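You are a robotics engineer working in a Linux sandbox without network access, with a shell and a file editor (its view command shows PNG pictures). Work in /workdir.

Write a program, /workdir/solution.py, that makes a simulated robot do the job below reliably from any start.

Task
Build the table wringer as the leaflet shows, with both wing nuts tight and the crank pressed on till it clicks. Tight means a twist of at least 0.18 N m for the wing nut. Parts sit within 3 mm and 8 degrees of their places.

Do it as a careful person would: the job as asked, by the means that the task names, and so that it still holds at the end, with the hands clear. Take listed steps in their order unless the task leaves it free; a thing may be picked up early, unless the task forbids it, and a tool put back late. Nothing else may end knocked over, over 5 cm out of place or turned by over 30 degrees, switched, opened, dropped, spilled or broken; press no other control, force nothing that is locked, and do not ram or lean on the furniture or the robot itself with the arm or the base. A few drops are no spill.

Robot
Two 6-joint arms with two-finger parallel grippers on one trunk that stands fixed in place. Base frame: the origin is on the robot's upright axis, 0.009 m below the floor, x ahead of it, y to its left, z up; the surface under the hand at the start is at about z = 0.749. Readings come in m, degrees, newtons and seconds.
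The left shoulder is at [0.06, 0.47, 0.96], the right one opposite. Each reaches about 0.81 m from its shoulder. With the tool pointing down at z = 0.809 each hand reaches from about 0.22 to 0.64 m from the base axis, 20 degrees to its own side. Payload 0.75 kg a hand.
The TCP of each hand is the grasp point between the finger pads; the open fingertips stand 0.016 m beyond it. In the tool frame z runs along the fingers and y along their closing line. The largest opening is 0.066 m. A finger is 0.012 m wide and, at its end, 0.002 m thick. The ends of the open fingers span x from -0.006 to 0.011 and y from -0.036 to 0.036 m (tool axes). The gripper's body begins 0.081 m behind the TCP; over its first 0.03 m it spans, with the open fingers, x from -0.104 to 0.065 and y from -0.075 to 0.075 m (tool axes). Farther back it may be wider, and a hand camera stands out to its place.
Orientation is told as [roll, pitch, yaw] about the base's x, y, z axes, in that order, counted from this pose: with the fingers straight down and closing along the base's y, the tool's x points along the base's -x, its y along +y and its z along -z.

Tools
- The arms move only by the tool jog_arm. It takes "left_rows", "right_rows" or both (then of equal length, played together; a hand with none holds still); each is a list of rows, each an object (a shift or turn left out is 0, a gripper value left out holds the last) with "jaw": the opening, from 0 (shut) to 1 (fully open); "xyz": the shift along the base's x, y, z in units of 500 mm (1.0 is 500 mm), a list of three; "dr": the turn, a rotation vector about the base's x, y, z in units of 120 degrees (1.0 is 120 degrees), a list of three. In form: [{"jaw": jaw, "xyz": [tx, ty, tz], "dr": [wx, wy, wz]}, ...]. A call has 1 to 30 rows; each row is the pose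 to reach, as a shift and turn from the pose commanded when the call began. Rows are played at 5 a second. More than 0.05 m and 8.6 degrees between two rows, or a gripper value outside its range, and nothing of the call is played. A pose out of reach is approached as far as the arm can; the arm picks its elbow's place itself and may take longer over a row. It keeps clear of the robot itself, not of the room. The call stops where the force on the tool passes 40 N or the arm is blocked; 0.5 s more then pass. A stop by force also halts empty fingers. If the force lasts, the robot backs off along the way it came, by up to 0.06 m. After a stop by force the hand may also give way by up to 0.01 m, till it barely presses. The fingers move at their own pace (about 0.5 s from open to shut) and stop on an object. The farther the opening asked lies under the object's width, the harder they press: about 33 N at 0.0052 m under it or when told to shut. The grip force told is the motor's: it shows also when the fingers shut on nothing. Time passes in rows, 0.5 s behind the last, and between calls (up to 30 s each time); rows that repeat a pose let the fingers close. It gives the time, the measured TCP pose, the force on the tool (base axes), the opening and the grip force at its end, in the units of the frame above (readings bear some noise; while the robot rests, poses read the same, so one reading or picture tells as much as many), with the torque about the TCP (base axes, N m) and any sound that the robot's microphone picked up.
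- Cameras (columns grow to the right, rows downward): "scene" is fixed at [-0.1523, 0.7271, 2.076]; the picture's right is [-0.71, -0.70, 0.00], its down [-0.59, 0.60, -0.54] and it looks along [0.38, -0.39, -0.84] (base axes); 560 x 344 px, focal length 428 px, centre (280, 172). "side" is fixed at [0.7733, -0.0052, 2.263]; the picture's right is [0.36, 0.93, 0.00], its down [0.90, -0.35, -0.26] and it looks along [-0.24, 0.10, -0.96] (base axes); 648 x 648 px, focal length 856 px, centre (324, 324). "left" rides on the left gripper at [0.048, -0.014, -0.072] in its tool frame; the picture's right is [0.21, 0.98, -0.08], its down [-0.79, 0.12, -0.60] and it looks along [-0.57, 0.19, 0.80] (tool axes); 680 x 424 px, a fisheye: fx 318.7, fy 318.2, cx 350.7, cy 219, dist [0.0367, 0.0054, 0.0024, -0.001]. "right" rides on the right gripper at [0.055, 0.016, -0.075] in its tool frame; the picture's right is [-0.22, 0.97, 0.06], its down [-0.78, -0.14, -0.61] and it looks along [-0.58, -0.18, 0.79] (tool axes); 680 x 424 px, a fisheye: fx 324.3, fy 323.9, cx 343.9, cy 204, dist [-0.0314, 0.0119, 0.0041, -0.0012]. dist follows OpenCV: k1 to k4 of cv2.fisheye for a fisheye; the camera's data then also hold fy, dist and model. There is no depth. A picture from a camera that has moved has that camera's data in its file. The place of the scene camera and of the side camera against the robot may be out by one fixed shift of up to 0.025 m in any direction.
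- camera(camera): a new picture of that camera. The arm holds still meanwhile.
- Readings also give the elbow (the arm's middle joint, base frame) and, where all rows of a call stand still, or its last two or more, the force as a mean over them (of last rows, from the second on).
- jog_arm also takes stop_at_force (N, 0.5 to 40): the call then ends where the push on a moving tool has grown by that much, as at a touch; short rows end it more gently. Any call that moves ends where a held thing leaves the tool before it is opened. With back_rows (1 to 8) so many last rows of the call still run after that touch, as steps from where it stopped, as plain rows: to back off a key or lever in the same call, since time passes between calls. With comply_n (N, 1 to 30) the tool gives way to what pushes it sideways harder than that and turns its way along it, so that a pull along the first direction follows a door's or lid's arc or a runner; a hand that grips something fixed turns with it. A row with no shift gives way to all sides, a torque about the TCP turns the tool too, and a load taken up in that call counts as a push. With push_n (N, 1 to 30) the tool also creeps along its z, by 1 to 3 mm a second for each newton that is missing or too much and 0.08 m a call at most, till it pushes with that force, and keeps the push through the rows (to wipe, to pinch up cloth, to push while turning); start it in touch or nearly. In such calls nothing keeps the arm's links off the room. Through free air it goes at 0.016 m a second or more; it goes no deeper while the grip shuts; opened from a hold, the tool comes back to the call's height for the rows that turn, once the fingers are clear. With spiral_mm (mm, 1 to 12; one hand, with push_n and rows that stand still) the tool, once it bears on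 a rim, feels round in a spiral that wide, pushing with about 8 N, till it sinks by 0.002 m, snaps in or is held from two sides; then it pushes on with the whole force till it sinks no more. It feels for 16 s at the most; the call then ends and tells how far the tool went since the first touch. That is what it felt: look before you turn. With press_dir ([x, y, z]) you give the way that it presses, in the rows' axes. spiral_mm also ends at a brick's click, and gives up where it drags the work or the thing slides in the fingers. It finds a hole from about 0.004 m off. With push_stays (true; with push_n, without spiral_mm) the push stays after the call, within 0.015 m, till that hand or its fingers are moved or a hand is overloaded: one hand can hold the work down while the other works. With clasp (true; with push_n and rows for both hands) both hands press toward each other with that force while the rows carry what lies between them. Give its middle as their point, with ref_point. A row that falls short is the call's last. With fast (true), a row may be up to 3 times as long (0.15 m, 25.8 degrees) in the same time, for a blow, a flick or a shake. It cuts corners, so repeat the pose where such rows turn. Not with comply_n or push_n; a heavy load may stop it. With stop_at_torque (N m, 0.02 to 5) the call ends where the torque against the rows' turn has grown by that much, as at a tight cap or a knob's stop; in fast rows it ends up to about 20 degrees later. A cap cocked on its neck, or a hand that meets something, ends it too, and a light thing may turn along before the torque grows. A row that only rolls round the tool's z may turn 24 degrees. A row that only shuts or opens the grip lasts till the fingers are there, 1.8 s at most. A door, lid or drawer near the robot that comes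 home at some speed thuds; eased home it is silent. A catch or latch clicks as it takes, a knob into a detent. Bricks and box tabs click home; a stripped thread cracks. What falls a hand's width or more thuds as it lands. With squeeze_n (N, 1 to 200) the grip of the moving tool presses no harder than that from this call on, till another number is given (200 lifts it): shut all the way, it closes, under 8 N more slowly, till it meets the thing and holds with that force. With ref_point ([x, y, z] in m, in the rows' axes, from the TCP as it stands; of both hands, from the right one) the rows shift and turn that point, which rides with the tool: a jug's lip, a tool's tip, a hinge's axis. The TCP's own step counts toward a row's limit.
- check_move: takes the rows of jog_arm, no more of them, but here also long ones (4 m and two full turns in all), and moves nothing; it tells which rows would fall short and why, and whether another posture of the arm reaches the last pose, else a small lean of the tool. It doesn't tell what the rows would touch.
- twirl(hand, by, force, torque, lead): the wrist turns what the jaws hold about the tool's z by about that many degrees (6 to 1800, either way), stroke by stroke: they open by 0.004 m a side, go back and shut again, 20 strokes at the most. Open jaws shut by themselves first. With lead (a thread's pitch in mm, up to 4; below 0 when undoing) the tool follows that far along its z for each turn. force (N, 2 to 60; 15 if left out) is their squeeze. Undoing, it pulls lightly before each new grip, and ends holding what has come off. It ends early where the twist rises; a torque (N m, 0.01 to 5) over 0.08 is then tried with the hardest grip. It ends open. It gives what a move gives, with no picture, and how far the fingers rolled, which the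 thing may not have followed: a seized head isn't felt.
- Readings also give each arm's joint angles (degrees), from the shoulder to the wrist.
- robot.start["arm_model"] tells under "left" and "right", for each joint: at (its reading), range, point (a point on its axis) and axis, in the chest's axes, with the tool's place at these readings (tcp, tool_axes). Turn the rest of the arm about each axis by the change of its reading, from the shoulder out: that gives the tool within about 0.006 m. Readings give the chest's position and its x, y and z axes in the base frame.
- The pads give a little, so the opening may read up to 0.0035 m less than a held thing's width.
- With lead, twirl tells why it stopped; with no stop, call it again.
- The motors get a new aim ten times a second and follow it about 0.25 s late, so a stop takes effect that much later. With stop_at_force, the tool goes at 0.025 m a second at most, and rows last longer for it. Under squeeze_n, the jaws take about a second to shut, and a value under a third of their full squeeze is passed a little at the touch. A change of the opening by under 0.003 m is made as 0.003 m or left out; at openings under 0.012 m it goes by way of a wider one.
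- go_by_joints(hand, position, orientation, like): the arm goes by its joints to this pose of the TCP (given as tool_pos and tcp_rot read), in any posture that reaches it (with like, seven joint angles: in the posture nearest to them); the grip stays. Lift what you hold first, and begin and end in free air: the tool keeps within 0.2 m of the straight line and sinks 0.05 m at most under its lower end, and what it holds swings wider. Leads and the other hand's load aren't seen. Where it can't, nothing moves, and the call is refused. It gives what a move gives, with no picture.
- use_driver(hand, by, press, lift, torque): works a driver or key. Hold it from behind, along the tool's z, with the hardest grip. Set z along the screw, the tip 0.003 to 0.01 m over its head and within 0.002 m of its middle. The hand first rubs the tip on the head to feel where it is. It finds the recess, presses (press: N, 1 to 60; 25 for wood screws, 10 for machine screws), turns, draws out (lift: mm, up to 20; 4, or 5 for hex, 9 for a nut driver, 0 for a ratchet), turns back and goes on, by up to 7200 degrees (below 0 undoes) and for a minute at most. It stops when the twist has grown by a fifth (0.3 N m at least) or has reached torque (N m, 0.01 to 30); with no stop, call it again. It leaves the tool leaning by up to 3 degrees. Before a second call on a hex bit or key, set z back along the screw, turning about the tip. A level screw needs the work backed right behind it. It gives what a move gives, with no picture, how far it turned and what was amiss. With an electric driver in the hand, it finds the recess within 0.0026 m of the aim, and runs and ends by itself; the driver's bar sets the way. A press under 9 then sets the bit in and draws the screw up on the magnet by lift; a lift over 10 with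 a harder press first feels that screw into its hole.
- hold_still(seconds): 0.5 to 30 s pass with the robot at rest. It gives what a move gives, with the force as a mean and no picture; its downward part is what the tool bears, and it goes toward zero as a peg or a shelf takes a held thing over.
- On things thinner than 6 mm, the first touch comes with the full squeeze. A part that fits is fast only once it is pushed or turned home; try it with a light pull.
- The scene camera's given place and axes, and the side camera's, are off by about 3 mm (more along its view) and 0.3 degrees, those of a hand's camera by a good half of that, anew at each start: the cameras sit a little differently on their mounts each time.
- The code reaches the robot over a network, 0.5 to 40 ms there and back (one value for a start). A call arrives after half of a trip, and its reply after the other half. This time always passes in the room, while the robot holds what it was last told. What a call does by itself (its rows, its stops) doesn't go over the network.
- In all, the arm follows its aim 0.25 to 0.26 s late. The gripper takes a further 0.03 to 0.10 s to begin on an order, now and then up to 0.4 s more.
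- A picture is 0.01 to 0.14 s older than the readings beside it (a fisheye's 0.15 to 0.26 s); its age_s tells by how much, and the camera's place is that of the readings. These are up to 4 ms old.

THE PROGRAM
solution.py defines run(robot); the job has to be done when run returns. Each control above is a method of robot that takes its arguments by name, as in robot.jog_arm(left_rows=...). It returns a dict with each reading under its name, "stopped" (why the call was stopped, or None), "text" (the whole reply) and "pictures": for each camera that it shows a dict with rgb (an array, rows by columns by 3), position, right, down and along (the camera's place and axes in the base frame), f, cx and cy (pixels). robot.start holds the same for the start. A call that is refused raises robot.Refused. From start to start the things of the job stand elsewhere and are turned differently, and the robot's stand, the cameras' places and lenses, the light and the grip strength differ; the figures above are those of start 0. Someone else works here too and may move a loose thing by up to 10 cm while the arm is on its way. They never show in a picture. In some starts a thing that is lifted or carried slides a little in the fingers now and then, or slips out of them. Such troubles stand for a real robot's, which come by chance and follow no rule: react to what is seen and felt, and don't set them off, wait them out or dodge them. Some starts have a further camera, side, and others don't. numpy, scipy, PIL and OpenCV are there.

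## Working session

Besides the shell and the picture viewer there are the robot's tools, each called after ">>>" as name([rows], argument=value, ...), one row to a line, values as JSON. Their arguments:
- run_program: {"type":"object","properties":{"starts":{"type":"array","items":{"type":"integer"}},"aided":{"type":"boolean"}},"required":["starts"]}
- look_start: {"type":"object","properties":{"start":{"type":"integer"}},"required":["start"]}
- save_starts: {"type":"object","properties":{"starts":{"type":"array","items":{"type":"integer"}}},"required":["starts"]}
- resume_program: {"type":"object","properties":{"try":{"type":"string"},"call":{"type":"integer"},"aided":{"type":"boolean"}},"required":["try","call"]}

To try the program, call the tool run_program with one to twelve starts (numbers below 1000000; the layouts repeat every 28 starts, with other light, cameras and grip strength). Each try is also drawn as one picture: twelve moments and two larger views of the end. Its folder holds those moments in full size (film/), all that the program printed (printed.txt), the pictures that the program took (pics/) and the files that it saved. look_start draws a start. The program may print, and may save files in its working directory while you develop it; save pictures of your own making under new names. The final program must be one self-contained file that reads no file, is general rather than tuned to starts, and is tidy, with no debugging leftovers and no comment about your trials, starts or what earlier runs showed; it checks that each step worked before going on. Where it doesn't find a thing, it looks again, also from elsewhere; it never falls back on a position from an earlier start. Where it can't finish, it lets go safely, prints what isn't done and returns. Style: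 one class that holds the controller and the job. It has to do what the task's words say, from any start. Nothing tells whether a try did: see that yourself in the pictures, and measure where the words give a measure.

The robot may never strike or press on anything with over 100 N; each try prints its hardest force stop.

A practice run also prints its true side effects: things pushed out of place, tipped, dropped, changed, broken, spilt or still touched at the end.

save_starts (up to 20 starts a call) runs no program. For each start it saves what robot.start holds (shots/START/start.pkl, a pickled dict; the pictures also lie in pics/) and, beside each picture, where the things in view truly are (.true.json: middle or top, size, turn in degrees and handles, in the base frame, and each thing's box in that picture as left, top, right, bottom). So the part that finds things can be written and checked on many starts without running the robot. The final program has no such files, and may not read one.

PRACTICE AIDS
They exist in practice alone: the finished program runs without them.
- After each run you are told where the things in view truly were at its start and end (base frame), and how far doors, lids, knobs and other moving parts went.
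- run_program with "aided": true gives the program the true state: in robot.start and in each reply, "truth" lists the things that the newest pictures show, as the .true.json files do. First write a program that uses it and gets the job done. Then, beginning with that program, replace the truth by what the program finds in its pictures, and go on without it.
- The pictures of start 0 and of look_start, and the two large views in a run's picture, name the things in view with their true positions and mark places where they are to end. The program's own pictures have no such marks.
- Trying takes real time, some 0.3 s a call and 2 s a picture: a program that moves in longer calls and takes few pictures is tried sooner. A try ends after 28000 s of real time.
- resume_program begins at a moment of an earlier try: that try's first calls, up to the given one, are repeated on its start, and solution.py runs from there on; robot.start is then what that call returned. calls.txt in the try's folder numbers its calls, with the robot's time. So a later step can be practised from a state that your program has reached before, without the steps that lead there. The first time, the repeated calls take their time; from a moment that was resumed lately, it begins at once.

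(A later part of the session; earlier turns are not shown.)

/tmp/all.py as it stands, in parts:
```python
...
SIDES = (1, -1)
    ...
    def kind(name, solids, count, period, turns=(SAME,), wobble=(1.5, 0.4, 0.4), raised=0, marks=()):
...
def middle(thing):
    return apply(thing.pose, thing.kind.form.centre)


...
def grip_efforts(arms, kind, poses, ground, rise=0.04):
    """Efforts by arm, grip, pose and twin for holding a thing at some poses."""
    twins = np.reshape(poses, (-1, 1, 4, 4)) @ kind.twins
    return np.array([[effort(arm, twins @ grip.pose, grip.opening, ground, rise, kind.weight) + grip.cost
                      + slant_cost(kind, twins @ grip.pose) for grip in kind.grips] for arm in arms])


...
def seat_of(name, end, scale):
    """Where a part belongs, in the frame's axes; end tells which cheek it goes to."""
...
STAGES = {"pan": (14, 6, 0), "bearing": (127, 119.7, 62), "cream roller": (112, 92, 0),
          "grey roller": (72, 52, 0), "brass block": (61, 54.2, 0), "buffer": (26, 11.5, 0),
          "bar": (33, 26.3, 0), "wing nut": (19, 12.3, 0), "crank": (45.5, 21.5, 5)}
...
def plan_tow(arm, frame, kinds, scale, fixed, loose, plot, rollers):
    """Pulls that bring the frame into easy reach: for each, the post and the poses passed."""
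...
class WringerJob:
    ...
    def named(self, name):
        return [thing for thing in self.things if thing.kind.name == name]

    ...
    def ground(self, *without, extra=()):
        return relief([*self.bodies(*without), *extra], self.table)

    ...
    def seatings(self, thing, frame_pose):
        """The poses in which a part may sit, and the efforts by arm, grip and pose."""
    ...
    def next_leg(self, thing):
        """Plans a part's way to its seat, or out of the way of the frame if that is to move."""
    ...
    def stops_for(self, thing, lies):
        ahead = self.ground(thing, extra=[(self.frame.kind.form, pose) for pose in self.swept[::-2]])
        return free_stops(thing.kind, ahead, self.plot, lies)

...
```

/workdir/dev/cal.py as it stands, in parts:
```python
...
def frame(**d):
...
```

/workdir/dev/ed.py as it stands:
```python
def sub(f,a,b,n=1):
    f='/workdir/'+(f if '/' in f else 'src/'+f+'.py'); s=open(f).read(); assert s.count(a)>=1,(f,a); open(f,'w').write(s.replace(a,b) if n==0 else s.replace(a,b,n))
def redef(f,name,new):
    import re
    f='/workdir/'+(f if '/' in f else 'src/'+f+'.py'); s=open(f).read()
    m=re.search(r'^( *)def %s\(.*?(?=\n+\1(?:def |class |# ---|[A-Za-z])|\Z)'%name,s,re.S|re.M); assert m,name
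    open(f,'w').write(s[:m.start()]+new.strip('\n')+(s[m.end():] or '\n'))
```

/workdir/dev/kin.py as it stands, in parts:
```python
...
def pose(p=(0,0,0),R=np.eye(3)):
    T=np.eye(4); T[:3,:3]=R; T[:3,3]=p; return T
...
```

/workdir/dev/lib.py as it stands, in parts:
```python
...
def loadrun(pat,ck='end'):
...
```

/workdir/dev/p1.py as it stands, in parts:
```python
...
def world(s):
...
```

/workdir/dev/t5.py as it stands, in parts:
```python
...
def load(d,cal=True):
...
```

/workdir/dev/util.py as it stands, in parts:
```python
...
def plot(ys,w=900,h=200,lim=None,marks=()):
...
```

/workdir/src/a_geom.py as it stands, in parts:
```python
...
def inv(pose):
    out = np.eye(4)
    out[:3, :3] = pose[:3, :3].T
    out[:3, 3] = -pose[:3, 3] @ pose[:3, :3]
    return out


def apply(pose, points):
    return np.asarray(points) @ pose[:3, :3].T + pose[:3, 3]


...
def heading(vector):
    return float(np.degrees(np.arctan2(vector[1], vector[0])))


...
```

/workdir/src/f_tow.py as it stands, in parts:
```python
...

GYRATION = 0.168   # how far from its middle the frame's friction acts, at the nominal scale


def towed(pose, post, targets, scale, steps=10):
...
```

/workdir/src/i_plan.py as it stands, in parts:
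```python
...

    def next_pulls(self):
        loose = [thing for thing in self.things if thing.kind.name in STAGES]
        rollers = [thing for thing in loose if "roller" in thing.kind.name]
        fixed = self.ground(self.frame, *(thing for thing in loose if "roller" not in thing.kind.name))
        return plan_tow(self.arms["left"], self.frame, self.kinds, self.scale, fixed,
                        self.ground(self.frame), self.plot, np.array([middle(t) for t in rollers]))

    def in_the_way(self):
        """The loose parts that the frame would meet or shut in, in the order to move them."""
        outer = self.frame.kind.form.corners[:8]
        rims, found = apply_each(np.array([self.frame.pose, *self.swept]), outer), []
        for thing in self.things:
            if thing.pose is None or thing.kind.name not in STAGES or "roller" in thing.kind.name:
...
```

```bash
cd /workdir/dev && cat par p1.py; cat ../src/c_parts.py | sed -n 120,228p
```

```text
#!/bin/bash
export OMP_NUM_THREADS=1 OPENBLAS_NUM_THREADS=1; cd /workdir/dev; s=$1; shift; (python $s 0 $@ > o0.txt 2>&1 &  python $s 1 $@ > o1.txt 2>&1; wait); cat o0.txt o1.txt
from lib import *
TN={'frame':'frame','leaflet':'leaflet','top bar':'bar','drip':'pan','grey top':'grey roller','cream':'cream roller','rest':'rest','crank':'crank','buffer':'buffer','brass':'brass block','nut':'wing nut','bearing':'bearing'}
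def world(s):
    J=WringerJob(Record(start=start(s))); T=things(s)
    if s<12 and not any('leaflet' in o['name'] for o in T): T=T+[o for o in things(s+28) if 'leaflet' in o['name']]
    f=[o for o in T if 'frame' in o['name']][0]; r=[o for o in T if 'rest' in o['name']][0]; J.scale=f['size'][0]/.31; J.table=f['foot_top_z'][0]; J.kinds=make_kinds(J.scale)
    if not any('leaflet' in o['name'] for o in T): T.append(dict(name='leaflet',centre=[.79,-.18,0],yaw=-90))
    for o in T:
        n=[v for k,v in TN.items() if k in o['name']][0]; k=J.kinds[n]; y=r['yaw'] if 'roller' in n else o['yaw']
        J.things.append(Record(kind=k,pose=shift(*o['centre'][:2],J.table)@rz(y)@k.lies[0],end=1,grudges=0,seated=False,placed=False,failures=0,last_seen=None))
    J.frame=J.named('frame')[0]; A=rz(wrap(r['yaw']+90,180)); R=apply(inv(A),np.vstack([corners_of(t) for t in J.things])); J.plot=shift(*r['centre'][:2],J.table)@A@shift(.24,0,0)
    return J
S=260
def px(p): return (int((1.0-p[1])*S),int((0.98-p[0])*S))
COL={'frame':(0,140,0),'pan':(255,255,255),'bearing':(40,90,160),'brass block':(0,215,255),'buffer':(0,0,255),'cream roller':(180,230,240),'grey roller':(150,130,110),'bar':(60,220,60),'wing nut':(255,0,255),'crank':(255,160,0),'rest':(30,60,110),'leaflet':(200,200,200)}
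def poly(im,k,T,fill):
    P=cv2.convexHull(np.array([px(p) for p in apply(T,k.form.corners)]))
    cv2.fillPoly(im,[P],COL[k.name]) if fill else cv2.polylines(im,[P],True,COL[k.name],1)
if __name__=='__main__':
  for s in [int(a) for a in sys.argv[2:] or range(28)][int(sys.argv[1])::2]:
    J=world(s); t0=time.time(); im=np.full((int(0.85*S),int(1.55*S),3),50,np.uint8); im[0]=255; im[:,0]=255
    for t in J.things: poly(im,t.kind,t.pose,False)
    c,pulls=J.next_pulls(); out='%d tow %.0f x%d %.0fs'%(s,c,len(pulls),time.time()-t0)
    if pulls:
        sw=np.vstack([p.poses for p in pulls])
        J.swept=sw
        for t in J.in_the_way():
            try: l=J.next_leg(t); t.pose=getattr(l,'settled',l.stop) if l.grip.width else J.stops_for(t,1).poses[0]; out+=' %s:%.0f'%(t.kind.name[:3],l.cost)+'odd'*(not l.grip.width)
            except Setback: out+=' %s:FAIL'%t.kind.name[:3]
        for p in pulls:
            e=[p.end*.135*J.scale,0,0]; cv2.arrowedLine(im,px(apply(J.frame.pose,e)),px(apply(p.poses[-1],e)),(0,255,255),2); J.frame.pose=p.poses[-1]; poly(im,J.frame.kind,J.frame.pose,False)
    im2=im.copy(); J.swept=[]; pickle.dump([(t.kind.name,t.pose) for t in J.things],open('/tmp/w%d.pkl'%s,'wb'))
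    for t in J.things: poly(im2,t.kind,t.pose,True)
    im=im//2+im2//2; cv2.circle(im,px((.06,.47)),int(.515*S),(110,110,110),1); cv2.imwrite('/tmp/L%02d.png'%s,label(im,str(s))); out+=' |'
    for n in STAGES:
        for t,e in zip(J.named(n),SIDES):
            t.end=e; out+=' '+n[:3]
            try:
                for i in range(6):
                    l=J.next_leg(t); out+=('%.0f'%l.cost if i==0 else '')+l.arm.name[0].upper()
                    if not l.grip.width: out+='odd'
                    if l.stop is None: out+='g%d'%l.grip.cost if n=='crank' else ''; break
                    t.pose=getattr(l,'settled',l.stop)
            except Setback: m=middle(t)-SHOULDER['left']; out+='FAIL(%.2f,%.0f)'%(norm(m[:2]),wrap(heading(t.pose[:3,0])-heading(m),180))
            t.pose=J.frame.pose@seat_of(n,e,J.scale)
    print(out,'%.0fs'%(time.time()-t0),flush=True)
            for lean in leans for side in (0, 180)]


def sized(grips, scale):
    """Grips as tool poses in the part's axes, in metres."""
    return [Record(pose=shift(*grip.point * scale * MM) @ grip.turn @ inv(TIP), seats=grip.seats,
                   width=grip.width * scale * MM, cost=grip.cost,
                   opening=(grip.width * scale + 2 * grip.room) * MM) for grip in grips]


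def grips_for(name):
    about = (*LEANS, 52, -52, 90, -90, 132, -132)
    if name == "frame":
        return [grip for s in SIDES for grip in pinches((CHEEK, s * 19, 128), rz(90), 20, room=9)]
    if name == "pan":
        return [*(grip for x in (-16, 0, 16)
                  for grip in pinches((x, 43.8, 12), SAME, 2.5, seating=15, cost=abs(x) / 50)),
                *pinches((98.8, 0, 9), rz(90), 2.5, seating=-1, cost=4)]
    if "roller" in name:
        return [grip for x in (-9, 0, 9)
                for grip in pinches((x, 0, -6), SAME, 40, LEANS, 15, abs(x) / 20)]
    if name == "bar":
        return [grip for x in (-25, 0, 25) for slant in (0, 13, -13)
                for grip in pinches((x, 0, 9 if slant else 7.5), rx(slant), 32, room=6,
                                    seating=20 - abs(x), cost=(abs(x) + abs(slant)) / 6)]
    if name == "bearing":
        return [*pinches((0, 0, 10), rz(90), 31, about, 15),
                *pinches((13, 0, 10), SAME, 34, about, -1, 1.5)]
    if name == "brass block":
        return [*pinches((0, 0, 22), rz(90), 31, about, 30),
                *pinches((13, 0, 20), SAME, 34, about, -1, 2)]
    if name == "buffer":
        return pinches((0, 0, 9.7), SAME, 21, about[:11], 15)
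    if name == "wing nut":
        leans = (*LEANS[1:], *(s * lean for lean in (52, 65, 80, 95, 115, 135) for s in SIDES))
        return [*pinches((0, 0, 11), SAME, 36.5, (0,), room=6),
                *pinches((0, 0, 15.5), SAME, 36.5, leans, -1, room=6)]
    if name == "crank":
        hub = [(10, 0, (0, -20)), (8, 0, (15,)), (9, 15, (0, 20)), (7.5, 15, (27,)), (7, 15, (34,))]
        handle = [(62, roll, (0, 20, 35)) for roll in (0, 20, -20)]
        grips = [grip for s in SIDES
                 for x, width, cost, places in ((0, 26, 0, hub), (56, 21.7, 3, handle))
                 for z, roll, leans in places
                 for grip in pinches((x, 0, z), rz(-s * roll) @ rx(s * 90) @ rz(s * 90), width,
                                     leans, cost=cost, room=6)]
        for grip in grips:   # it goes on by its hub, with the hand leaning away from the wringer
            grip.seats = grip.point[0] == 0 and grip.turn[2, 2] < -0.4
        return grips
    return []


def clamp_paths(scale):
    """From either side, the open tool's way astride the crank's cheek and hub.

    It ends with the inner fingertip on the shaft.
    """
    way = MM * np.array([(-2, -62, 28), (-2, -52, 22), (-2, -44, 16), (-2, -38, 12), (-2, -24, 9),
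                         (0.5, -15, 6), (1, 2, 5), (0, 0, 0)])
    return np.array([shift(*(way * [1, side, 1] + np.array([CHEEK - 10, 0, 85.5]) * scale * MM).T)
                     @ rx(65 * side) @ ry(2) @ rz(-95 * side) @ DOWN
                     @ shift(2.6 * MM, side * OPEN / 2, -16 * MM) for side in SIDES])


def twins_of(name, period, scale):
    """The turns after which a thing looks and works the same."""
    twins = [rz(yaw) for yaw in range(0, 360, period)]
    if "roller" in name:
        twins = [twin @ rx(roll) for roll in (0, 14, -14, 28, -28) for twin in twins]
    if name == "buffer":
        twins += [shift(z=19.5 * MM * scale) @ rx(180) @ twin for twin in twins[::6]]
    return np.array(twins)


def make_kinds(scale):
    """The kinds of things at the kit's scale.

    A kind looks the same after a turn by its period about its z; it lies on the table in one of
    its lies, usually the first, with some wobble in height, roll and pitch. Its marks are the
    solids that tell its two ends apart.
    """
    def kind(name, solids, count, period, turns=(SAME,), wobble=(1.5, 0.4, 0.4), raised=0, marks=()):
        small = max(norm(item.corners).max() for item in solids) < 60
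        form, lies = shape(solids, scale, 1.5 if small else 4), []
        for turn in turns:
            corners = apply(turn, form.corners)
            middle = (corners.min(0) + corners.max(0)) / 2 * (not raised)
            lies.append(shift(*-middle[:2], raised * scale * MM - corners[:, 2].min()) @ turn)
        return name, Record(name=name, form=form, count=count, period=period, lies=lies,
                            wobble=wobble, small=small, grips=sized(grips_for(name), scale),
                            twins=twins_of(name, period, scale), weight=WEIGHTS.get(name, 0) * scale ** 3,
                            marks=shape(marks, scale, 1.5) if marks else None)

    frame, bar = frame_solids(), bar_solids()
    return dict([
        kind("frame", frame, 1, 360, marks=[item for item in frame if item.paint == "steel"]),
        kind("leaflet", leaflet_solids(), 1, 360, wobble=(2, 2, 0.5)),
        kind("bar", bar, 1, 360, marks=[item for item in bar if item.paint == "black"]),
        kind("grey roller", roller_solids("grey", 156), 1, 180, wobble=(3, 0.01, 1), raised=5),
        kind("pan", pan_solids(), 1, 180),
        kind("cream roller", roller_solids("cream", 180), 1, 360, wobble=(3, 0.01, 1), raised=5,
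             marks=[lathe((0, 0, 0), 0, [(160, 5), (180, 5)], "steel")]),
        kind("rest", rest_solids(), 1, 180),
        kind("crank", crank_solids(), 1, 360, (rx(92), rx(-92)), (1.5, 2, 2)),
        kind("buffer", tube(11, 4.3, 19.5, "red"), 2, 30, (SAME, ry(90))),
        kind("brass block", block_solids(), 2, 180, (SAME, rx(90), ry(90))),
        kind("bearing", bearing_solids(), 2, 180, (SAME, rx(90), ry(90), rx(180))),
        kind("wing nut", nut_solids(), 2, 180, (ry(95), SAME), (1.5, 8, 3)),
    ])
```

View /tmp/L16.png

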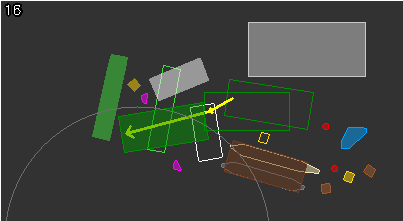

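```bash
cd /workdir/dev && cat lib.py | head -40; cat ../src/d_arm.py; grep -n WEIGHTS ../src/c_parts.py
```

```text
import sys,time,glob,os,re
from util import *
SRC=''.join(open(f).read() for f in sorted(glob.glob('/workdir/src/*.py'))); open('/tmp/all.py','w').write(SRC); exec(compile(SRC,'/tmp/all.py','exec'))
np.set_printoptions(suppress=True,precision=2,linewidth=200)
def tr(L,name):
    out=[]
    for r in L:
        for t in r['truth']:
            if name in t['name'] and not any(norm(np.subtract(t['centre'],u['centre']))<.004 for u in out): out.append(t)
    return out
def tpose(o): return shift(*o['centre'][:2],o['foot_top_z'][0])@rz(o['yaw'])
def draw(v,items,z=2,crop=None,gam=.7,others=()):
    im=zoom((255*(v.rgb[...,::-1]/255.)**gam).astype(np.uint8),z); c=(340*z,212*z)
    for n,(form,T) in enumerate(items):
        o=edges_in(v,form,T,list(others)+[it for m,it in enumerate(items) if m!=n],1.5)
        for p in o.pixels: cv2.circle(im,tuple(np.round((p+.5)*z-.5).astype(int).tolist()),1 if z>=2 else 0,[(255,0,255),(255,255,0),(0,0,255)][n%3],-1)
        if n==0: c=project(v.lens,apply(inv(v.pose)@T,form.centre))*z
    return cv2.getRectSubPix(im,crop,(float(c[0]),float(c[1]))) if crop else im
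def label(im,t): cv2.putText(im,t,(3,14),0,.45,(0,0,0),3); cv2.putText(im,t,(3,14),0,.45,(255,255,255),1); return im
def loadrun(pat,ck='end'):
    d=sorted(glob.glob('/workdir/runs/'+pat))[-1]; J=WringerJob.__new__(WringerJob); J.__dict__.update(pickle.load(open(sorted(glob.glob(d+'/ck_%s*'%ck))[-1],'rb')))
    V,seen=pickle.load(open(d+'/views.pkl','rb')); J.dir=d
    for h in HANDS:
        F=sorted(glob.glob(d+'/pics/*%s*.png'%h),key=lambda f:[int(a) for a in re.findall(r'\d+',os.path.basename(f))]); W=[v for v in V if v.hand==h]
        for v,f in zip(W,F[len(F)-len(W):]): v.file=f
    J.kinds=make_kinds(J.scale); WringerJob.trace=lambda *a:None
    for t in J.things:
        if t.kind.name in STAGES or t is J.frame: t.kind=J.kinds[t.kind.name]
    return J,V,seen
def dev(J,v):
    if v.rgb is None: v.rgb=np.ascontiguousarray(cv2.imread(v.file)[...,::-1])
    return J.develop(v)
def topview(J,S,st=.003):
    x,y=np.mgrid[.95:.12:-st,1.0:-.75:-st]; im=np.ascontiguousarray((np.exp(mosaic(S,np.dstack([x,y,0*x+J.table]))[0])-8).astype(np.uint8)[...,::-1]); px=lambda p:(round((1.0-p[1])/st),round((.95-p[0])/st))
    cv2.polylines(im,[np.array([px(apply(J.plot,[a*.35,b*.7,0])) for a,b in((1,1),(1,-1),(-1,-1),(-1,1))])],True,(0,0,255),1)
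    for t in J.things:
        if t.pose is not None:
            cv2.polylines(im,[cv2.convexHull(np.array([px(p) for p in corners_of(t)]))],True,(255,0,255),1)
            if getattr(t.kind,'small',0): cv2.putText(im,t.kind.name[:2],px(middle(t)+[0,-.025,0]),0,.4,(255,0,0),1)
    return im

# ---------------------------------------------------------------- the arms

HANDS = ("left", "right")
SHOULDER = {"left": np.array([0.06, 0.47, 0.96]), "right": np.array([0.06, -0.47, 0.96])}
OUTWARD = {"left": 1, "right": -1}
UPPER_ARM, FOREARM, HAND, ELBOW_BEND = 0.3059, 0.3, 0.1997, 11.23
JOINT_LOW = np.array([-100.0, -95, 24, -168, 14, -168])
JOINT_HIGH = np.array([100.0, 69, 165, 168, 121, 168])
OPEN = 66 * MM
PLAY = np.array([0.13, 0.65, 0.45, 0.22, 0.18, 0.12])   # degrees that friction holds a joint back
STIFFNESS = np.array([70, 330, 260, 77, 130, 8.0])      # N m for a radian
SHOULDER_TORQUE = 12.05                                 # N m
OWN_WEIGHTS = np.array([20.9, 12.9, 3.9])               # N that act at the end of each link


def forward(hand, joints):
    """Pose of the tool for six joint angles."""
    waist, shoulder, elbow, twist, pitch, roll = np.moveaxis(joints, -1, 0)
    return (shift(*SHOULDER[hand]) @ rz(waist) @ ry(shoulder + ELBOW_BEND) @ shift(z=UPPER_ARM)
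            @ ry(elbow - ELBOW_BEND) @ shift(z=FOREARM) @ rz(twist) @ ry(pitch) @ rz(roll)
            @ shift(z=HAND))


def postures(hand, poses):
    """Joint angles that reach the poses; the elbow is straight where they are too far."""
    wrist = poses[..., :3, 3] - HAND * poses[..., :3, 2] - SHOULDER[hand]
    bend = np.arccos(np.clip((norm(wrist) ** 2 - UPPER_ARM ** 2 - FOREARM ** 2)
                             / (2 * UPPER_ARM * FOREARM), -1, 1))
    waist = np.arctan2(wrist[..., 1], wrist[..., 0])
    lean = (np.arctan2(norm(wrist[..., :2]), wrist[..., 2])
            - np.arctan2(FOREARM * np.sin(bend), UPPER_ARM + FOREARM * np.cos(bend)))
    cw, sw, cf, sf = np.cos(waist), np.sin(waist), np.cos(lean + bend), np.sin(lean + bend)
    forearm = np.stack([cw * cf, sw * cf, -sf, -sw, cw, 0 * cw, cw * sf, sw * sf, cf], -1)
    m = forearm.reshape(*waist.shape, 3, 3) @ poses[..., :3, :3]
    joints = [waist, lean, bend, np.arctan2(m[..., 1, 2], m[..., 0, 2]),
              np.arccos(np.clip(m[..., 2, 2], -1, 1)), np.arctan2(m[..., 2, 1], -m[..., 2, 0])]
    return np.degrees(np.stack(joints, -1)) + [0, -ELBOW_BEND, ELBOW_BEND, 0, 0, 0]


def levers_of(hand, joints):
    """How far the fingertips move for a radian of each joint."""
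    tips = (forward(hand, joints + np.vstack([np.zeros(6), np.eye(6) / 100])) @ TIP)[:, :3, 3]
    return (tips[1:] - tips[0]) / np.radians(0.01)


def payload(joints):
    """The weight at the tool that the shoulder can just lift."""
    _, shoulder, elbow, twist, pitch, _ = np.radians(np.moveaxis(joints, -1, 0))
    slope = shoulder + elbow
    spans = np.stack([UPPER_ARM * np.sin(shoulder + np.radians(ELBOW_BEND)), FOREARM * np.sin(slope),
                      HAND * (np.sin(slope) * np.cos(pitch) + np.cos(slope) * np.sin(pitch) * np.cos(twist))], -1)
    return (SHOULDER_TORQUE - spans @ OWN_WEIGHTS) / np.maximum(spans.sum(-1), 0.1)


def leeway(joints):
    """Degrees left to the nearest joint limit."""
    return np.minimum(joints - JOINT_LOW, JOINT_HIGH - joints).min(-1)


def paced(hand, path, pace):
    """Postures along a path of postures, about pace apart, that start and end gently."""
    poses = forward(hand, path)
    steps = np.maximum(norm(np.diff(poses[:, :3, 3], axis=0)),
                       0.25 * norm(np.diff(poses[:, :3, :3], axis=0)).max(1))
    way = np.concatenate([[0], np.cumsum((steps + 1e-9) / pace)])
    ramp = np.minimum(1, 0.3 + 0.4 * np.arange(np.ceil(way[-1] + min(1.5, 2 * way[-1]))))
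    marks = np.cumsum(np.minimum(ramp, ramp[::-1] ** 1.6))
    return np.column_stack([np.interp(marks / marks[-1] * way[-1], way, q) for q in path.T])


def read_tool(reply, hand):
    roll, pitch, yaw = reply[hand + "_tcp_rot"]
    return shift(*reply[hand + "_tool_pos"]) @ rz(yaw) @ ry(pitch) @ rx(roll) @ DOWN


def polar(hand, azimuth, radius, height, tilt=0.0, roll=0.0):
    """A tool pose given round the hand's shoulder; tilt leans the fingers outward."""
    return (shift(*SHOULDER[hand][:2]) @ rz(azimuth) @ shift(radius, 0, height) @ ry(-tilt)
            @ rz(roll) @ DOWN)


# An arm's bias: six joint offsets and two tilts of its base in degrees, the base's shift in mm.
BIAS_SPREAD = np.array([1.5, 1.2, 1.2, 3, 2.5, 3, 0.6, 0.6, 4, 4, 3])


def stand(hand, bias):
    return (shift(*(SHOULDER[hand] + bias[8:] * MM)) @ rx(bias[6]) @ ry(bias[7])
            @ shift(*-SHOULDER[hand]))


def biased(hand, bias, joints):
    """Where the tool truly is when the joints read as given."""
    return stand(hand, bias) @ forward(hand, joints + bias[:6])


def solve(arm, poses):
    """What the joints read when the tool truly is at the poses."""
    return postures(arm.name, inv(stand(arm.name, arm.bias)) @ poses) - arm.bias[:6]


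def adjust(sightings, start):
    """Both arms' biases, the table's height and the kit's scale that best explain the sightings.

    Each sighting is the pose, in a hand's camera, of a thing that stood still at its anchor.
    """
    anchors = list({id(item.anchor): item.anchor for item in sightings}.values())

    def errors(x):
        places = {id(anchor): shift(a * MM, b * MM, x[22] * MM - anchor[2, 3]) @ anchor @ rz(c)
                  for anchor, (a, b, c) in zip(anchors, x[24:].reshape(-1, 3))}
        out = []
        for item in sightings:
            bias = x[:22].reshape(2, 11)[HANDS.index(item.hand)]
            seen = item.seen.copy()
            seen[:3, 3] *= x[23] / 100
            camera = biased(item.hand, bias, item.joints) @ item.mount
            out.append(item.weights @ gap(inv(camera) @ places[id(item.anchor)] @ inv(seen),
                                          np.eye(4)))
        return np.array(out), places[id(anchors[-1])]

    x = np.concatenate([start, np.zeros(3 * len(anchors))])
    usual = np.concatenate([np.zeros(22), [740, 100], np.zeros(3 * len(anchors))])
    firmness = np.concatenate([BIAS_SPREAD, BIAS_SPREAD, [10, 6], [100] * 3 * len(anchors)]) ** -2.0
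    for width in (1000, 30, 12, 6, 4, 4, 4):
        error = errors(x)[0]
        slopes = np.array([(errors(x + 1e-3 * e)[0] - error).ravel() / 1e-3 for e in np.eye(len(x))])
        pull = slopes * np.repeat(1 / (1 + (norm(error) / width) ** 2), 6)
        x = x - np.linalg.solve(pull @ slopes.T + np.diag(firmness),
                                pull @ error.ravel() + firmness * (x - usual))
    return x[:24], errors(x)[1], norm(errors(x)[0])

9:WEIGHTS = {"cream roller": 5.3, "grey roller": 5.2, "bar": 4.4, "brass block": 1.7, "crank": 0.8}   # N
209:                            twins=twins_of(name, period, scale), weight=WEIGHTS.get(name, 0) * scale ** 3,
```

```bash
cd /workdir/dev && cat > q16.py <<'E'
from p1 import *
s=int(sys.argv[1]); J=world(s)
for t,(n,p) in zip(J.things,pickle.load(open('/tmp/w%d.pkl'%s,'rb'))): t.pose=p
for n in list(STAGES)[:2]:
    for t,e in zip(J.named(n),SIDES): t.pose=J.frame.pose@seat_of(n,e,J.scale)
t=J.named('cream roller')[0]; arms=list(J.arms.values()); g=J.ground(t)
print('scale',J.scale,'w',t.kind.weight,t.pose[:3,3],heading(t.pose[:3,0]),'frame',J.frame.pose[:3,3],heading(J.frame.pose[:3,0]))
print('final',J.seatings(t,J.frame.pose)[1].min(-1).round(0))
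print('here',grip_efforts(arms,t.kind,t.pose,g)[:,:,0].min(-1).round(0))
st=J.stops_for(t,1); n=len(st.poses)//3; print(n)
th=grip_efforts(arms,t.kind,st.poses,g).min(-1)
sl=Record(**{**vars(t.kind),'weight':0}); en=grip_efforts(arms,sl,st.poses[:n],g,.02).min(-1)
f=lambda a:np.isfinite(a)
for a in (0,1):
  for side in (0,1): print(a,side,f(th[a,side::2].min(0)).reshape(3,-1).sum(1),f(th[a,side::2].min(0)+st.costs).reshape(3,-1).sum(1),f(en[a,side::2].min(0)).sum())
E=np.array([[en[a,s::2].min(0) for s in(0,1)] for a in (0,1)]).reshape(4,-1); T=np.array([[th[a,s::2].min(0)[:n] for s in(0,1)] for a in (0,1)]).reshape(4,-1)
print(f(E).astype(int)@f(E).T); print(f(T).astype(int)@f(T).T)
i=np.flatnonzero(f(E[:2].min(0))&f(E[2:].min(0)))
for k in i[:15]: print(st.poses[k][:3,3],'%.0f'%heading(st.poses[k][:3,0]),E[:,k],T[:,k])
E
python q16.py 16
```

```text
scale 1.0516129032258066 w 6.163729743882383 [ 0.37 -0.04  0.77] -106.0 frame [0.49 0.37 0.75] -80.98716062143906
final [[ 0.  2.  4.  1.  1. inf inf inf inf inf inf inf inf inf  0.  0. inf  0.  0. inf inf inf inf inf inf inf inf inf  2.  0. inf  1.  1.  4. inf inf inf inf inf inf inf inf]
 [inf inf inf inf inf inf inf inf inf inf inf inf inf inf inf inf inf inf inf inf inf inf inf inf inf inf inf inf inf inf inf inf inf inf inf inf inf inf inf inf inf inf]]
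here [[inf inf inf inf inf inf inf inf inf inf inf inf inf inf inf inf inf inf inf inf inf inf inf inf inf inf inf inf inf inf inf inf inf inf inf inf inf inf inf inf inf inf]
 [inf 87.  4.  3. inf inf  2.  2. inf inf inf  1. inf inf 47. 27.  1.  1. inf inf  1.  1. inf inf  9.  2. inf inf 15.  9.  1.  1. inf inf  1.  1. inf inf  7.  2. inf inf]]
400
0 0 [10 20 47] [10  1  3] 211
0 1 [ 9 33 41] [9 3 3] 211
1 0 [188 193 211] [188  68  73] 363
1 1 [185 191 213] [185  68  73] 362
[[211 209 181 180]
 [209 211 182 181]
 [181 182 363 362]
 [180 181 362 362]]
[[ 10   8   0   0]
 [  8   9   0   0]
 [  0   0 188 183]
 [  0   0 183 185]]
[0.5  0.01 0.77] -144 [3.4  3.07 0.99 0.69] [inf inf inf inf]
[ 0.47 -0.07  0.77] 68 [6.73 7.11 0.2  0.21] [ inf  inf 5.87 6.46]
[ 0.38 -0.15  0.77] 89 [10.62  5.13  0.11  0.17] [ inf  inf 0.14 0.2 ]
[ 0.38 -0.13  0.77] -99 [2.85 3.71 0.09 0.02] [ inf  inf 0.1  0.04]
[ 0.39 -0.12  0.77] -89 [1.9  2.19 0.03 0.04] [ inf  inf 0.13 0.11]
[ 0.39 -0.12  0.77] -93 [2.91 3.06 0.04 0.03] [ inf  inf 0.08 0.11]
[ 0.39 -0.1   0.77] -92 [1.68 1.91 0.04 0.05] [ inf  inf 0.15 0.16]
[ 0.4  -0.09  0.77] -97 [1.42 1.22 0.1  0.08] [ inf  inf 0.26 0.36]
[ 0.4  -0.09  0.77] -92 [1.17 1.25 0.08 0.09] [ inf  inf 0.5  0.71]
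[ 0.4  -0.11  0.77] 84 [2.43 1.71 0.05 0.05] [ inf  inf 0.16 0.16]
[ 0.41 -0.09  0.77] -88 [1.43 1.7  0.07 0.08] [ inf  inf 0.39 0.43]
[ 0.4  -0.16  0.77] 76 [  inf 13.36  0.1   0.1 ] [ inf  inf 0.14 0.12]
[ 0.41 -0.08  0.77] -85 [1.09 1.41 0.1  0.11] [ inf  inf 0.55 0.63]
[ 0.42 -0.    0.77] 59 [0.29 0.29 0.26 0.63] [  inf   inf 13.44 31.43]
[ 0.42 -0.06  0.77] 78 [0.81 0.66 0.12 0.12] [ inf  inf 1.52 1.62]
```

```bash
cd /workdir/dev && sed -n 1,118p ../src/c_parts.py | grep -n -A14 "def rest_solids\|def roller_solids\|^LEANS"; grep -h "too heavy" ../runs/05[45]*/out.txt | head; grep -H "LEG cream\|LEG grey" ../runs/05[45]*/out.txt | cut -c9-150
```

```text
44:def roller_solids(paint, reach):
45-    return [lathe((0, 0, 0), 0, [(-110, 20), (110, 20)], paint),
46-            lathe((0, 0, 0), 0, [(-156, 5), (-110, 5)], "steel"),
47-            lathe((0, 0, 0), 0, [(110, 5), (reach, 5)], "steel")]
48-
49-
50-def block_solids():
51-    flanges = [box(s * 11.2, s * 15.7, -17, 17, 0, 34.5, "brass") for s in SIDES]
52-    return [box(-11, 11, -6, 6, 0, 34.5, "brass"), *flanges,
53-            lathe((0, 0, 0), 2, [(34.5, 3), (46, 3)], "brass")]
54-
55-
56-def tube(radius, bore, height, paint):
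57-    return [lathe((0, 0, 0), 2, [(0, radius), (height, radius)], paint),
58-            lathe((0, 0, 0), 2, [(-0.05, bore), (height + 0.05, bore)], "bore")]
--
80:def rest_solids():
81-    solids = [box(-130, 130, -4.2, 4.2, 0, 3, "wood")]
82-    for end in SIDES:
83-        solids.append(box(end * 130, end * 141, -58, 58, 0, 20, "wood"))
84-        solids += [box(end * 130, end * 141, y - 2.5, y + 2.5, 20, 28, "wood")
85-                   for y in (-47.5, -25, 25, 47.5)]
86-    return solids
87-
88-
89-def leaflet_solids():
90-    return [prism([(-98, 0), (98, 0), (59, 272)], 0, -215, 215, "white")]
91-
92-
93-def finger_solids(opening, knuckles=False):
94-    """The two fingers in the tool's frame; they toe in, so they hold with their tips."""
--
110:LEANS = (0, 15, -15, 30, -30, 42, -42)
111-
112-
113-def pinches(point, across, width, leans=LEANS, seating=45, cost=0.0, room=7):
114-    """Grips at a point, closing along the y of across, from either side and at several leans.
115-
116-    Those that lean by no more than seating also serve to put the part into the wringer.
117-    """
118-    return [Record(point=np.array(point, float), width=width, room=room, seats=abs(lean) <= seating,
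054_start15/out.txt: 335  587 LEG cream right cost 20.9 at [440.5 -97.3 758.8] tilt 20 [319.1  33.9 753.9]
054_start15/out.txt: 350  615 LEG cream left cost 2.8 at [321.   44.9 753.9] tilt 14 seat
054_start15/out.txt: 388  672 LEG grey  right cost 14.5 at [372.5 -90.  757.7] tilt 15 [319.1  33.9 753.9]
054_start15/out.txt: 404  698 LEG grey  left cost 2.4 at [319.1  33.9 753.9] tilt 14 seat
054_start28/out.txt: 272  464 LEG cream left cost 0.3 at [347.5 113.3 770.7] tilt 15 seat
054_start28/out.txt: 292  499 LEG grey  left cost 0.1 at [277.3 129.7 769.5] tilt 14 seat
054_start33/out.txt: 252  430 LEG cream left cost 1.0 at [339.9 101.2 768.6] tilt 15 seat
054_start33/out.txt: 272  463 LEG grey  left cost 0.2 at [273.  115.  767.2] tilt 20 seat
054_start35/out.txt: 248  411 LEG cream left cost 0.7 at [349.9  15.3 757.3] tilt 15 seat
054_start35/out.txt: 284  464 LEG grey  left cost 0.3 at [283.   30.7 757. ] tilt 14 seat
054_start7/out.txt: 240  400 LEG cream left cost 0.7 at [350.8  15.2 756. ] tilt 15 seat
054_start7/out.txt: 260  433 LEG grey  left cost 0.3 at [284.5  31.2 755.8] tilt 20 seat
055_start10/out.txt: 355  526 LEG cream right cost 49.2 at [352.1 -76.1 765.6] tilt 49 [420.4  29.  762.5]
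055_start10/out.txt: 370  546 LEG cream left cost 17.6 at [415.8  17.8 762.5] tilt 20 seat
055_start10/out.txt: 408  596 LEG grey  left cost 3.6 at [284.9 -43.3 768.6] tilt 20 seat
055_start12/out.txt: 326  497 LEG cream left cost 0.2 at [437.5 270.2 758.9] tilt 15 seat
055_start12/out.txt: 346  528 LEG grey  left cost 0.1 at [364.7 278.5 759.2] tilt 14 seat
055_start15/out.txt: 314  523 LEG cream right cost 77.6 at [440.8 -97.  758.9] tilt 15 [ 481.7 -464.   753.7]
055_start15/out.txt: 329  547 LEG cream right cost 67.5 at [ 487.5 -454.4  753.7] tilt 42 [494.8  10.  753.7]
055_start15/out.txt: 344  568 LEG cream left cost 29.6 at [496.   21.1 753.7] tilt 44 [561.7 214.2 753.7]
055_start15/out.txt: 360  592 LEG cream left cost 0.9 at [550.7 212.1 753.7] tilt 20 seat
055_start15/out.txt: 395  639 LEG grey  right cost 14.6 at [372.8 -89.9 757.6] tilt 15 [319.1  33.9 753.7]
055_start15/out.txt: 411  661 LEG grey  left cost 2.4 at [319.1  33.9 753.7] tilt 14 seat
055_start33/out.txt: 255  386 LEG cream left cost 1.8 at [340.7 102.1 768.6] tilt 15 seat
055_start33/out.txt: 276  415 LEG grey  left cost 0.2 at [273.7 116.1 767. ] tilt 20 seat
055_start37/out.txt: 471  756 LEG cream left cost 0.1 at [370.7 105.4 771.7] tilt 0 seat
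055_start37/out.txt: 494  789 LEG grey  left cost 0.0 at [292.  110.9 772. ] tilt 0 seat
055_start7/out.txt: 345  511 LEG cream left cost 0.7 at [350.7  15.9 755.5] tilt 15 seat
055_start7/out.txt: 365  540 LEG grey  left cost 0.3 at [283.5  30.9 754.6] tilt 20 seat
```

```bash
cd /workdir && ls shots/16/pics; python -c "
import cv2
im=cv2.imread('shots/16/pics/000_right.png'); cv2.imwrite('/tmp/t.png',cv2.resize(im,None,fx=1.6,fy=1.6,interpolation=cv2.INTER_CUBIC))"
```

```text
000_left.json
000_left.png
000_left.true.json
000_right.json
000_right.png
000_right.true.json
000_scene.json
000_scene.png
000_scene.true.json
000_side.json
000_side.png
000_side.true.json
```

View /tmp/t.png

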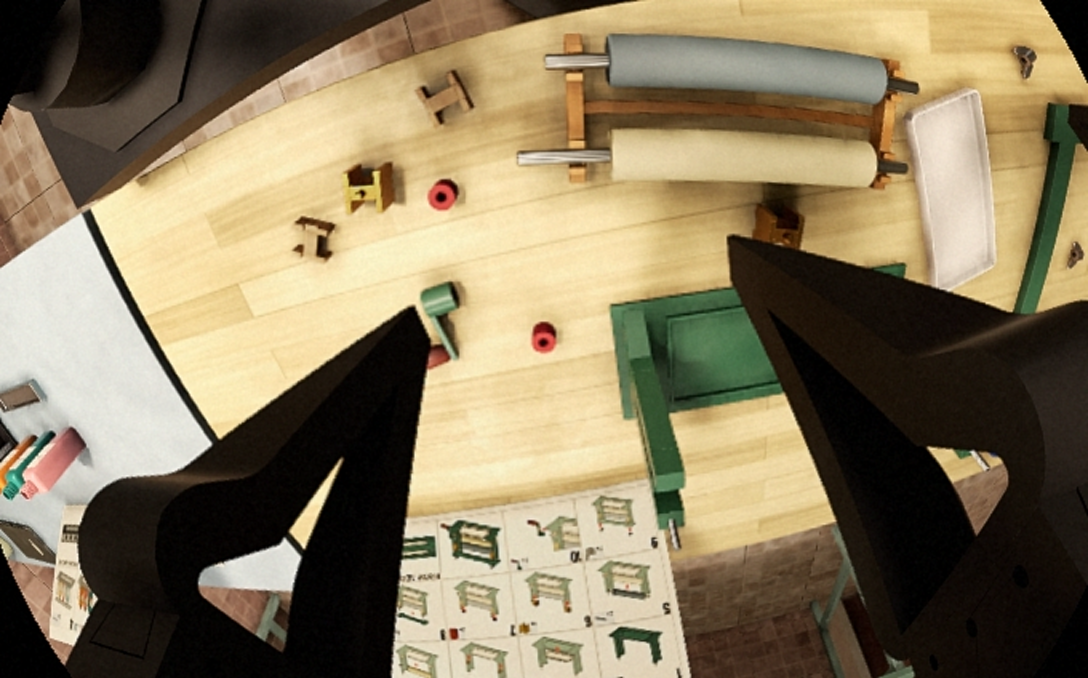

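```bash
cd /workdir/dev && cat > q17.py <<'E'
from lib import *
for run in sys.argv[1:]:
    J,V,seen=loadrun(run,'crea1'); t=J.named('cream roller')[0]; t.end=1; t.grudges=0
    r=J.named('rest')[0]; print(run,J.scale,'rest in plot',apply(inv(J.plot),r.pose[:3,3]),heading(J.plot[:3,0]),heading(r.pose[:3,0]),'frame',J.frame.pose[:3,3])
    try:
        for i in range(5):
            l=J.next_leg(t); print(l.arm.name,l.cost,None if l.stop is None else (l.stop[:3,3],l.settled[:3,3]))
            if l.stop is None: break
            t.pose=l.settled
    except Setback as e: print(e)
E
python q17.py 055_start16 055_start15 055_start10; grep -n -B2 -A8 "def within" ../src/*.py; grep -n "plot" ../src/h_look.py ../src/f_find.py
```

```text
055_start16 1.0472153584715724 rest in plot [-0.25 -0.02  0.  ] -6.5 73.4998196751948 frame [0.46 0.38 0.75]
right 36.73423632266949 (array([ 0.42, -0.1 ,  0.77]), array([0.44, 0.04, 0.77]))
left 19.81585930688869 (array([0.32, 0.44, 0.77]), array([0.32, 0.44, 0.77]))
left 0.21471080551284338 None
055_start15 0.9296477006278763 rest in plot [-0.23 -0.08  0.  ] 5.0 92.62348325566936 frame [0.43 0.38 0.74]
right 7.581572876596635 (array([0.3 , 0.05, 0.75]), array([0.3 , 0.05, 0.75]))
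left 0.7176570826438576 None
055_start10 1.005179300185947 rest in plot [-0.23 -0.03  0.  ] -2.5 73.93533534625796 frame [0.44 0.36 0.74]
right 25.97985355291499 (array([ 0.47, -0.1 ,  0.76]), array([0.44, 0.04, 0.76]))
left 10.356790657142344 (array([0.48, 0.62, 0.76]), array([0.48, 0.62, 0.76]))
left 0.2912207463477014 None
../src/f_find.py-72-
../src/f_find.py-73-
../src/f_find.py:74:def within(points, plot, margin=0.035):
../src/f_find.py-75-    """Tells which points lie over the table, whose middle is at plot."""
../src/f_find.py-76-    return (np.abs(apply(inv(plot), points)[..., :2]) < TABLE_SIZE / 2 - margin).all(-1)
../src/f_find.py-77-
../src/f_find.py-78-
../src/f_find.py-79-def tint_within(views, plot):
../src/f_find.py-80-    """The middling colour of the table in a camera's views."""
../src/f_find.py-81-    spots, found = grid(0.02, plot[2, 3]), []
../src/f_find.py-82-    spots = spots[within(spots, plot)]
../src/h_look.py:126:        spots, yaws, sizes = spots[within(spots, self.plot, 0)], np.arange(0, kind.period, 5), [kind]
../src/h_look.py:135:            spots, yaws = spots[spots[:, 0] > self.plot[0, 3]], np.arange(-110, -69, 5)
../src/h_look.py:147:        spots = busy_spots(views, grid(0.005, self.table), self.plot, self.bodies())
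../src/h_look.py:190:        self.plot = find_table(views, self.frame.pose[:3, 3], self.table)
../src/h_look.py:192:            arm.tint = tint_within([view for view in views if view.hand == arm.name], self.plot)
../src/h_look.py:206:        for drum in find_clutter(views, grid(0.01, self.table), self.plot, self.bodies()):
../src/f_find.py:74:def within(points, plot, margin=0.035):
../src/f_find.py:75:    """Tells which points lie over the table, whose middle is at plot."""
../src/f_find.py:76:    return (np.abs(apply(inv(plot), points)[..., :2]) < TABLE_SIZE / 2 - margin).all(-1)
../src/f_find.py:79:def tint_within(views, plot):
../src/f_find.py:81:    spots, found = grid(0.02, plot[2, 3]), []
../src/f_find.py:82:    spots = spots[within(spots, plot)]
../src/f_find.py:90:def find_clutter(views, spots, plot, others):
../src/f_find.py:93:    shown &= within(spots, plot @ shift(0.04), -0.03)
../src/f_find.py:117:def busy_spots(views, spots, plot, others):
../src/f_find.py:124:        floor = eye + beams * (plot[2, 3] - eye[2]) / np.minimum(beams[..., 2:], -0.05)
../src/f_find.py:125:        free = unhidden(view, floor, others)[1] * within(floor, plot, 0)
../src/f_find.py:130:        size = 0.011 * view.lens.fx / (eye[2] - plot[2, 3] + 0.05)
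```

```bash
cd /workdir/dev && python - <<'E'
from ed import *
redef('i_plan','next_pulls','''
    def next_pulls(self):
        arm, loose = self.arms["left"], [thing for thing in self.things if thing.kind.name in STAGES]
        rollers = [thing for thing in loose if "roller" in thing.kind.name]
        fixed = self.ground(self.frame, *(thing for thing in loose if "roller" not in thing.kind.name))
        keep_free = [middle(roller) for roller in rollers]
        if max(grip_efforts([arm], roller.kind, roller.pose, self.ground(roller, self.frame)).min()
               for roller in rollers) > 25:
            keep_free.append(HAND_OVER)
        return plan_tow(arm, self.frame, self.kinds, self.scale, fixed, self.ground(self.frame),
                        self.plot, np.array(keep_free))
''')
sub('f_tow','at the nominal scale\n','at the nominal scale\nHAND_OVER = (0.43, 0.16, 0)   # where the left hand takes over a roller that it cannot lift off the rest\n')
sub('dev/p1.py',"except Setback: out+=' %s:FAIL'%t.kind.name[:3]","except Setback: out+=' %s:FAIL'%t.kind.name[:3]; t.pose=keep")
sub('dev/p1.py',"            try: l=J.next_leg(t); t.pose","            keep=t.pose\n            try: l=J.next_leg(t); t.pose")
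sub('dev/p1.py',"                    l=J.next_leg(t); out+=(","                    keep=t.pose; l=J.next_leg(t); out+=(")
sub('dev/p1.py',"except Setback: m=","except Setback: t.pose=keep; m=")
E
./pall 10 15 16 18 20 22 24 26
```

```text
10 tow 29 x3 4s bea:6 bar:FAIL pan:9 | pan2L bea8RL bea1L cre22RL gre4L bra6RL bra10RL buf6RL buf6RL bar15LL win15LLL win14RLL cra12RLg0 32s
15 tow 15 x2 3s win:9 bar:7 pan:10 | pan2L bea12RL bea1L cre14RL gre7RL bra11RL bra6RL buf7RL buf7RL bar0L win15RRL win0L cra13RLg0 26s
16 tow 19 x2 4s win:10 bar:81 pan:FAIL | pan1L bea12RL bea14RL creFAIL(0.61,-46) gre2L bra1L bra6RL buf6RL buf6RL bar45L win1L win8LL cra25RLg0 26s
18 tow 8 x1 2s win:FAIL pan:5 | pan0L bea1L bea6RL cre0L gre0L bra1L bra6RL buf7LL buf1L bar6L win15LLL win1Lodd cra21Lg0 19s
20 tow 21 x2 3s bea:5 buf:5 bar:4 pan:10 | pan2L bea0L bea16RLL cre3L gre0L bra7RL bra7RL buf0L buf6RL bar2L win9RL win14RRL cra21RLg0 24s
22 tow 16 x2 3s bar:7 pan:6 | pan1L bea7RL bea6LL cre0L gre0L bra6RL bra2L buf6RL buf1L bar0L win8LL win9RL cra14RLg0 20s
24 tow 17 x2 3s bar:6 pan:6 | pan0L bea7RL bea7RL cre9L gre1L bra6RL bra6RL buf1L buf0L bar0L win8RL win9RL cra24RLg0 21s
26 tow 11 x1 1s bea:6 bar:7 pan:5 | pan0L bea0L bea1L cre1L gre2L bra6RL bra6RL buf6RL buf6RL bar0L win14RLL win13RLL cra25RLg0 23s
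```

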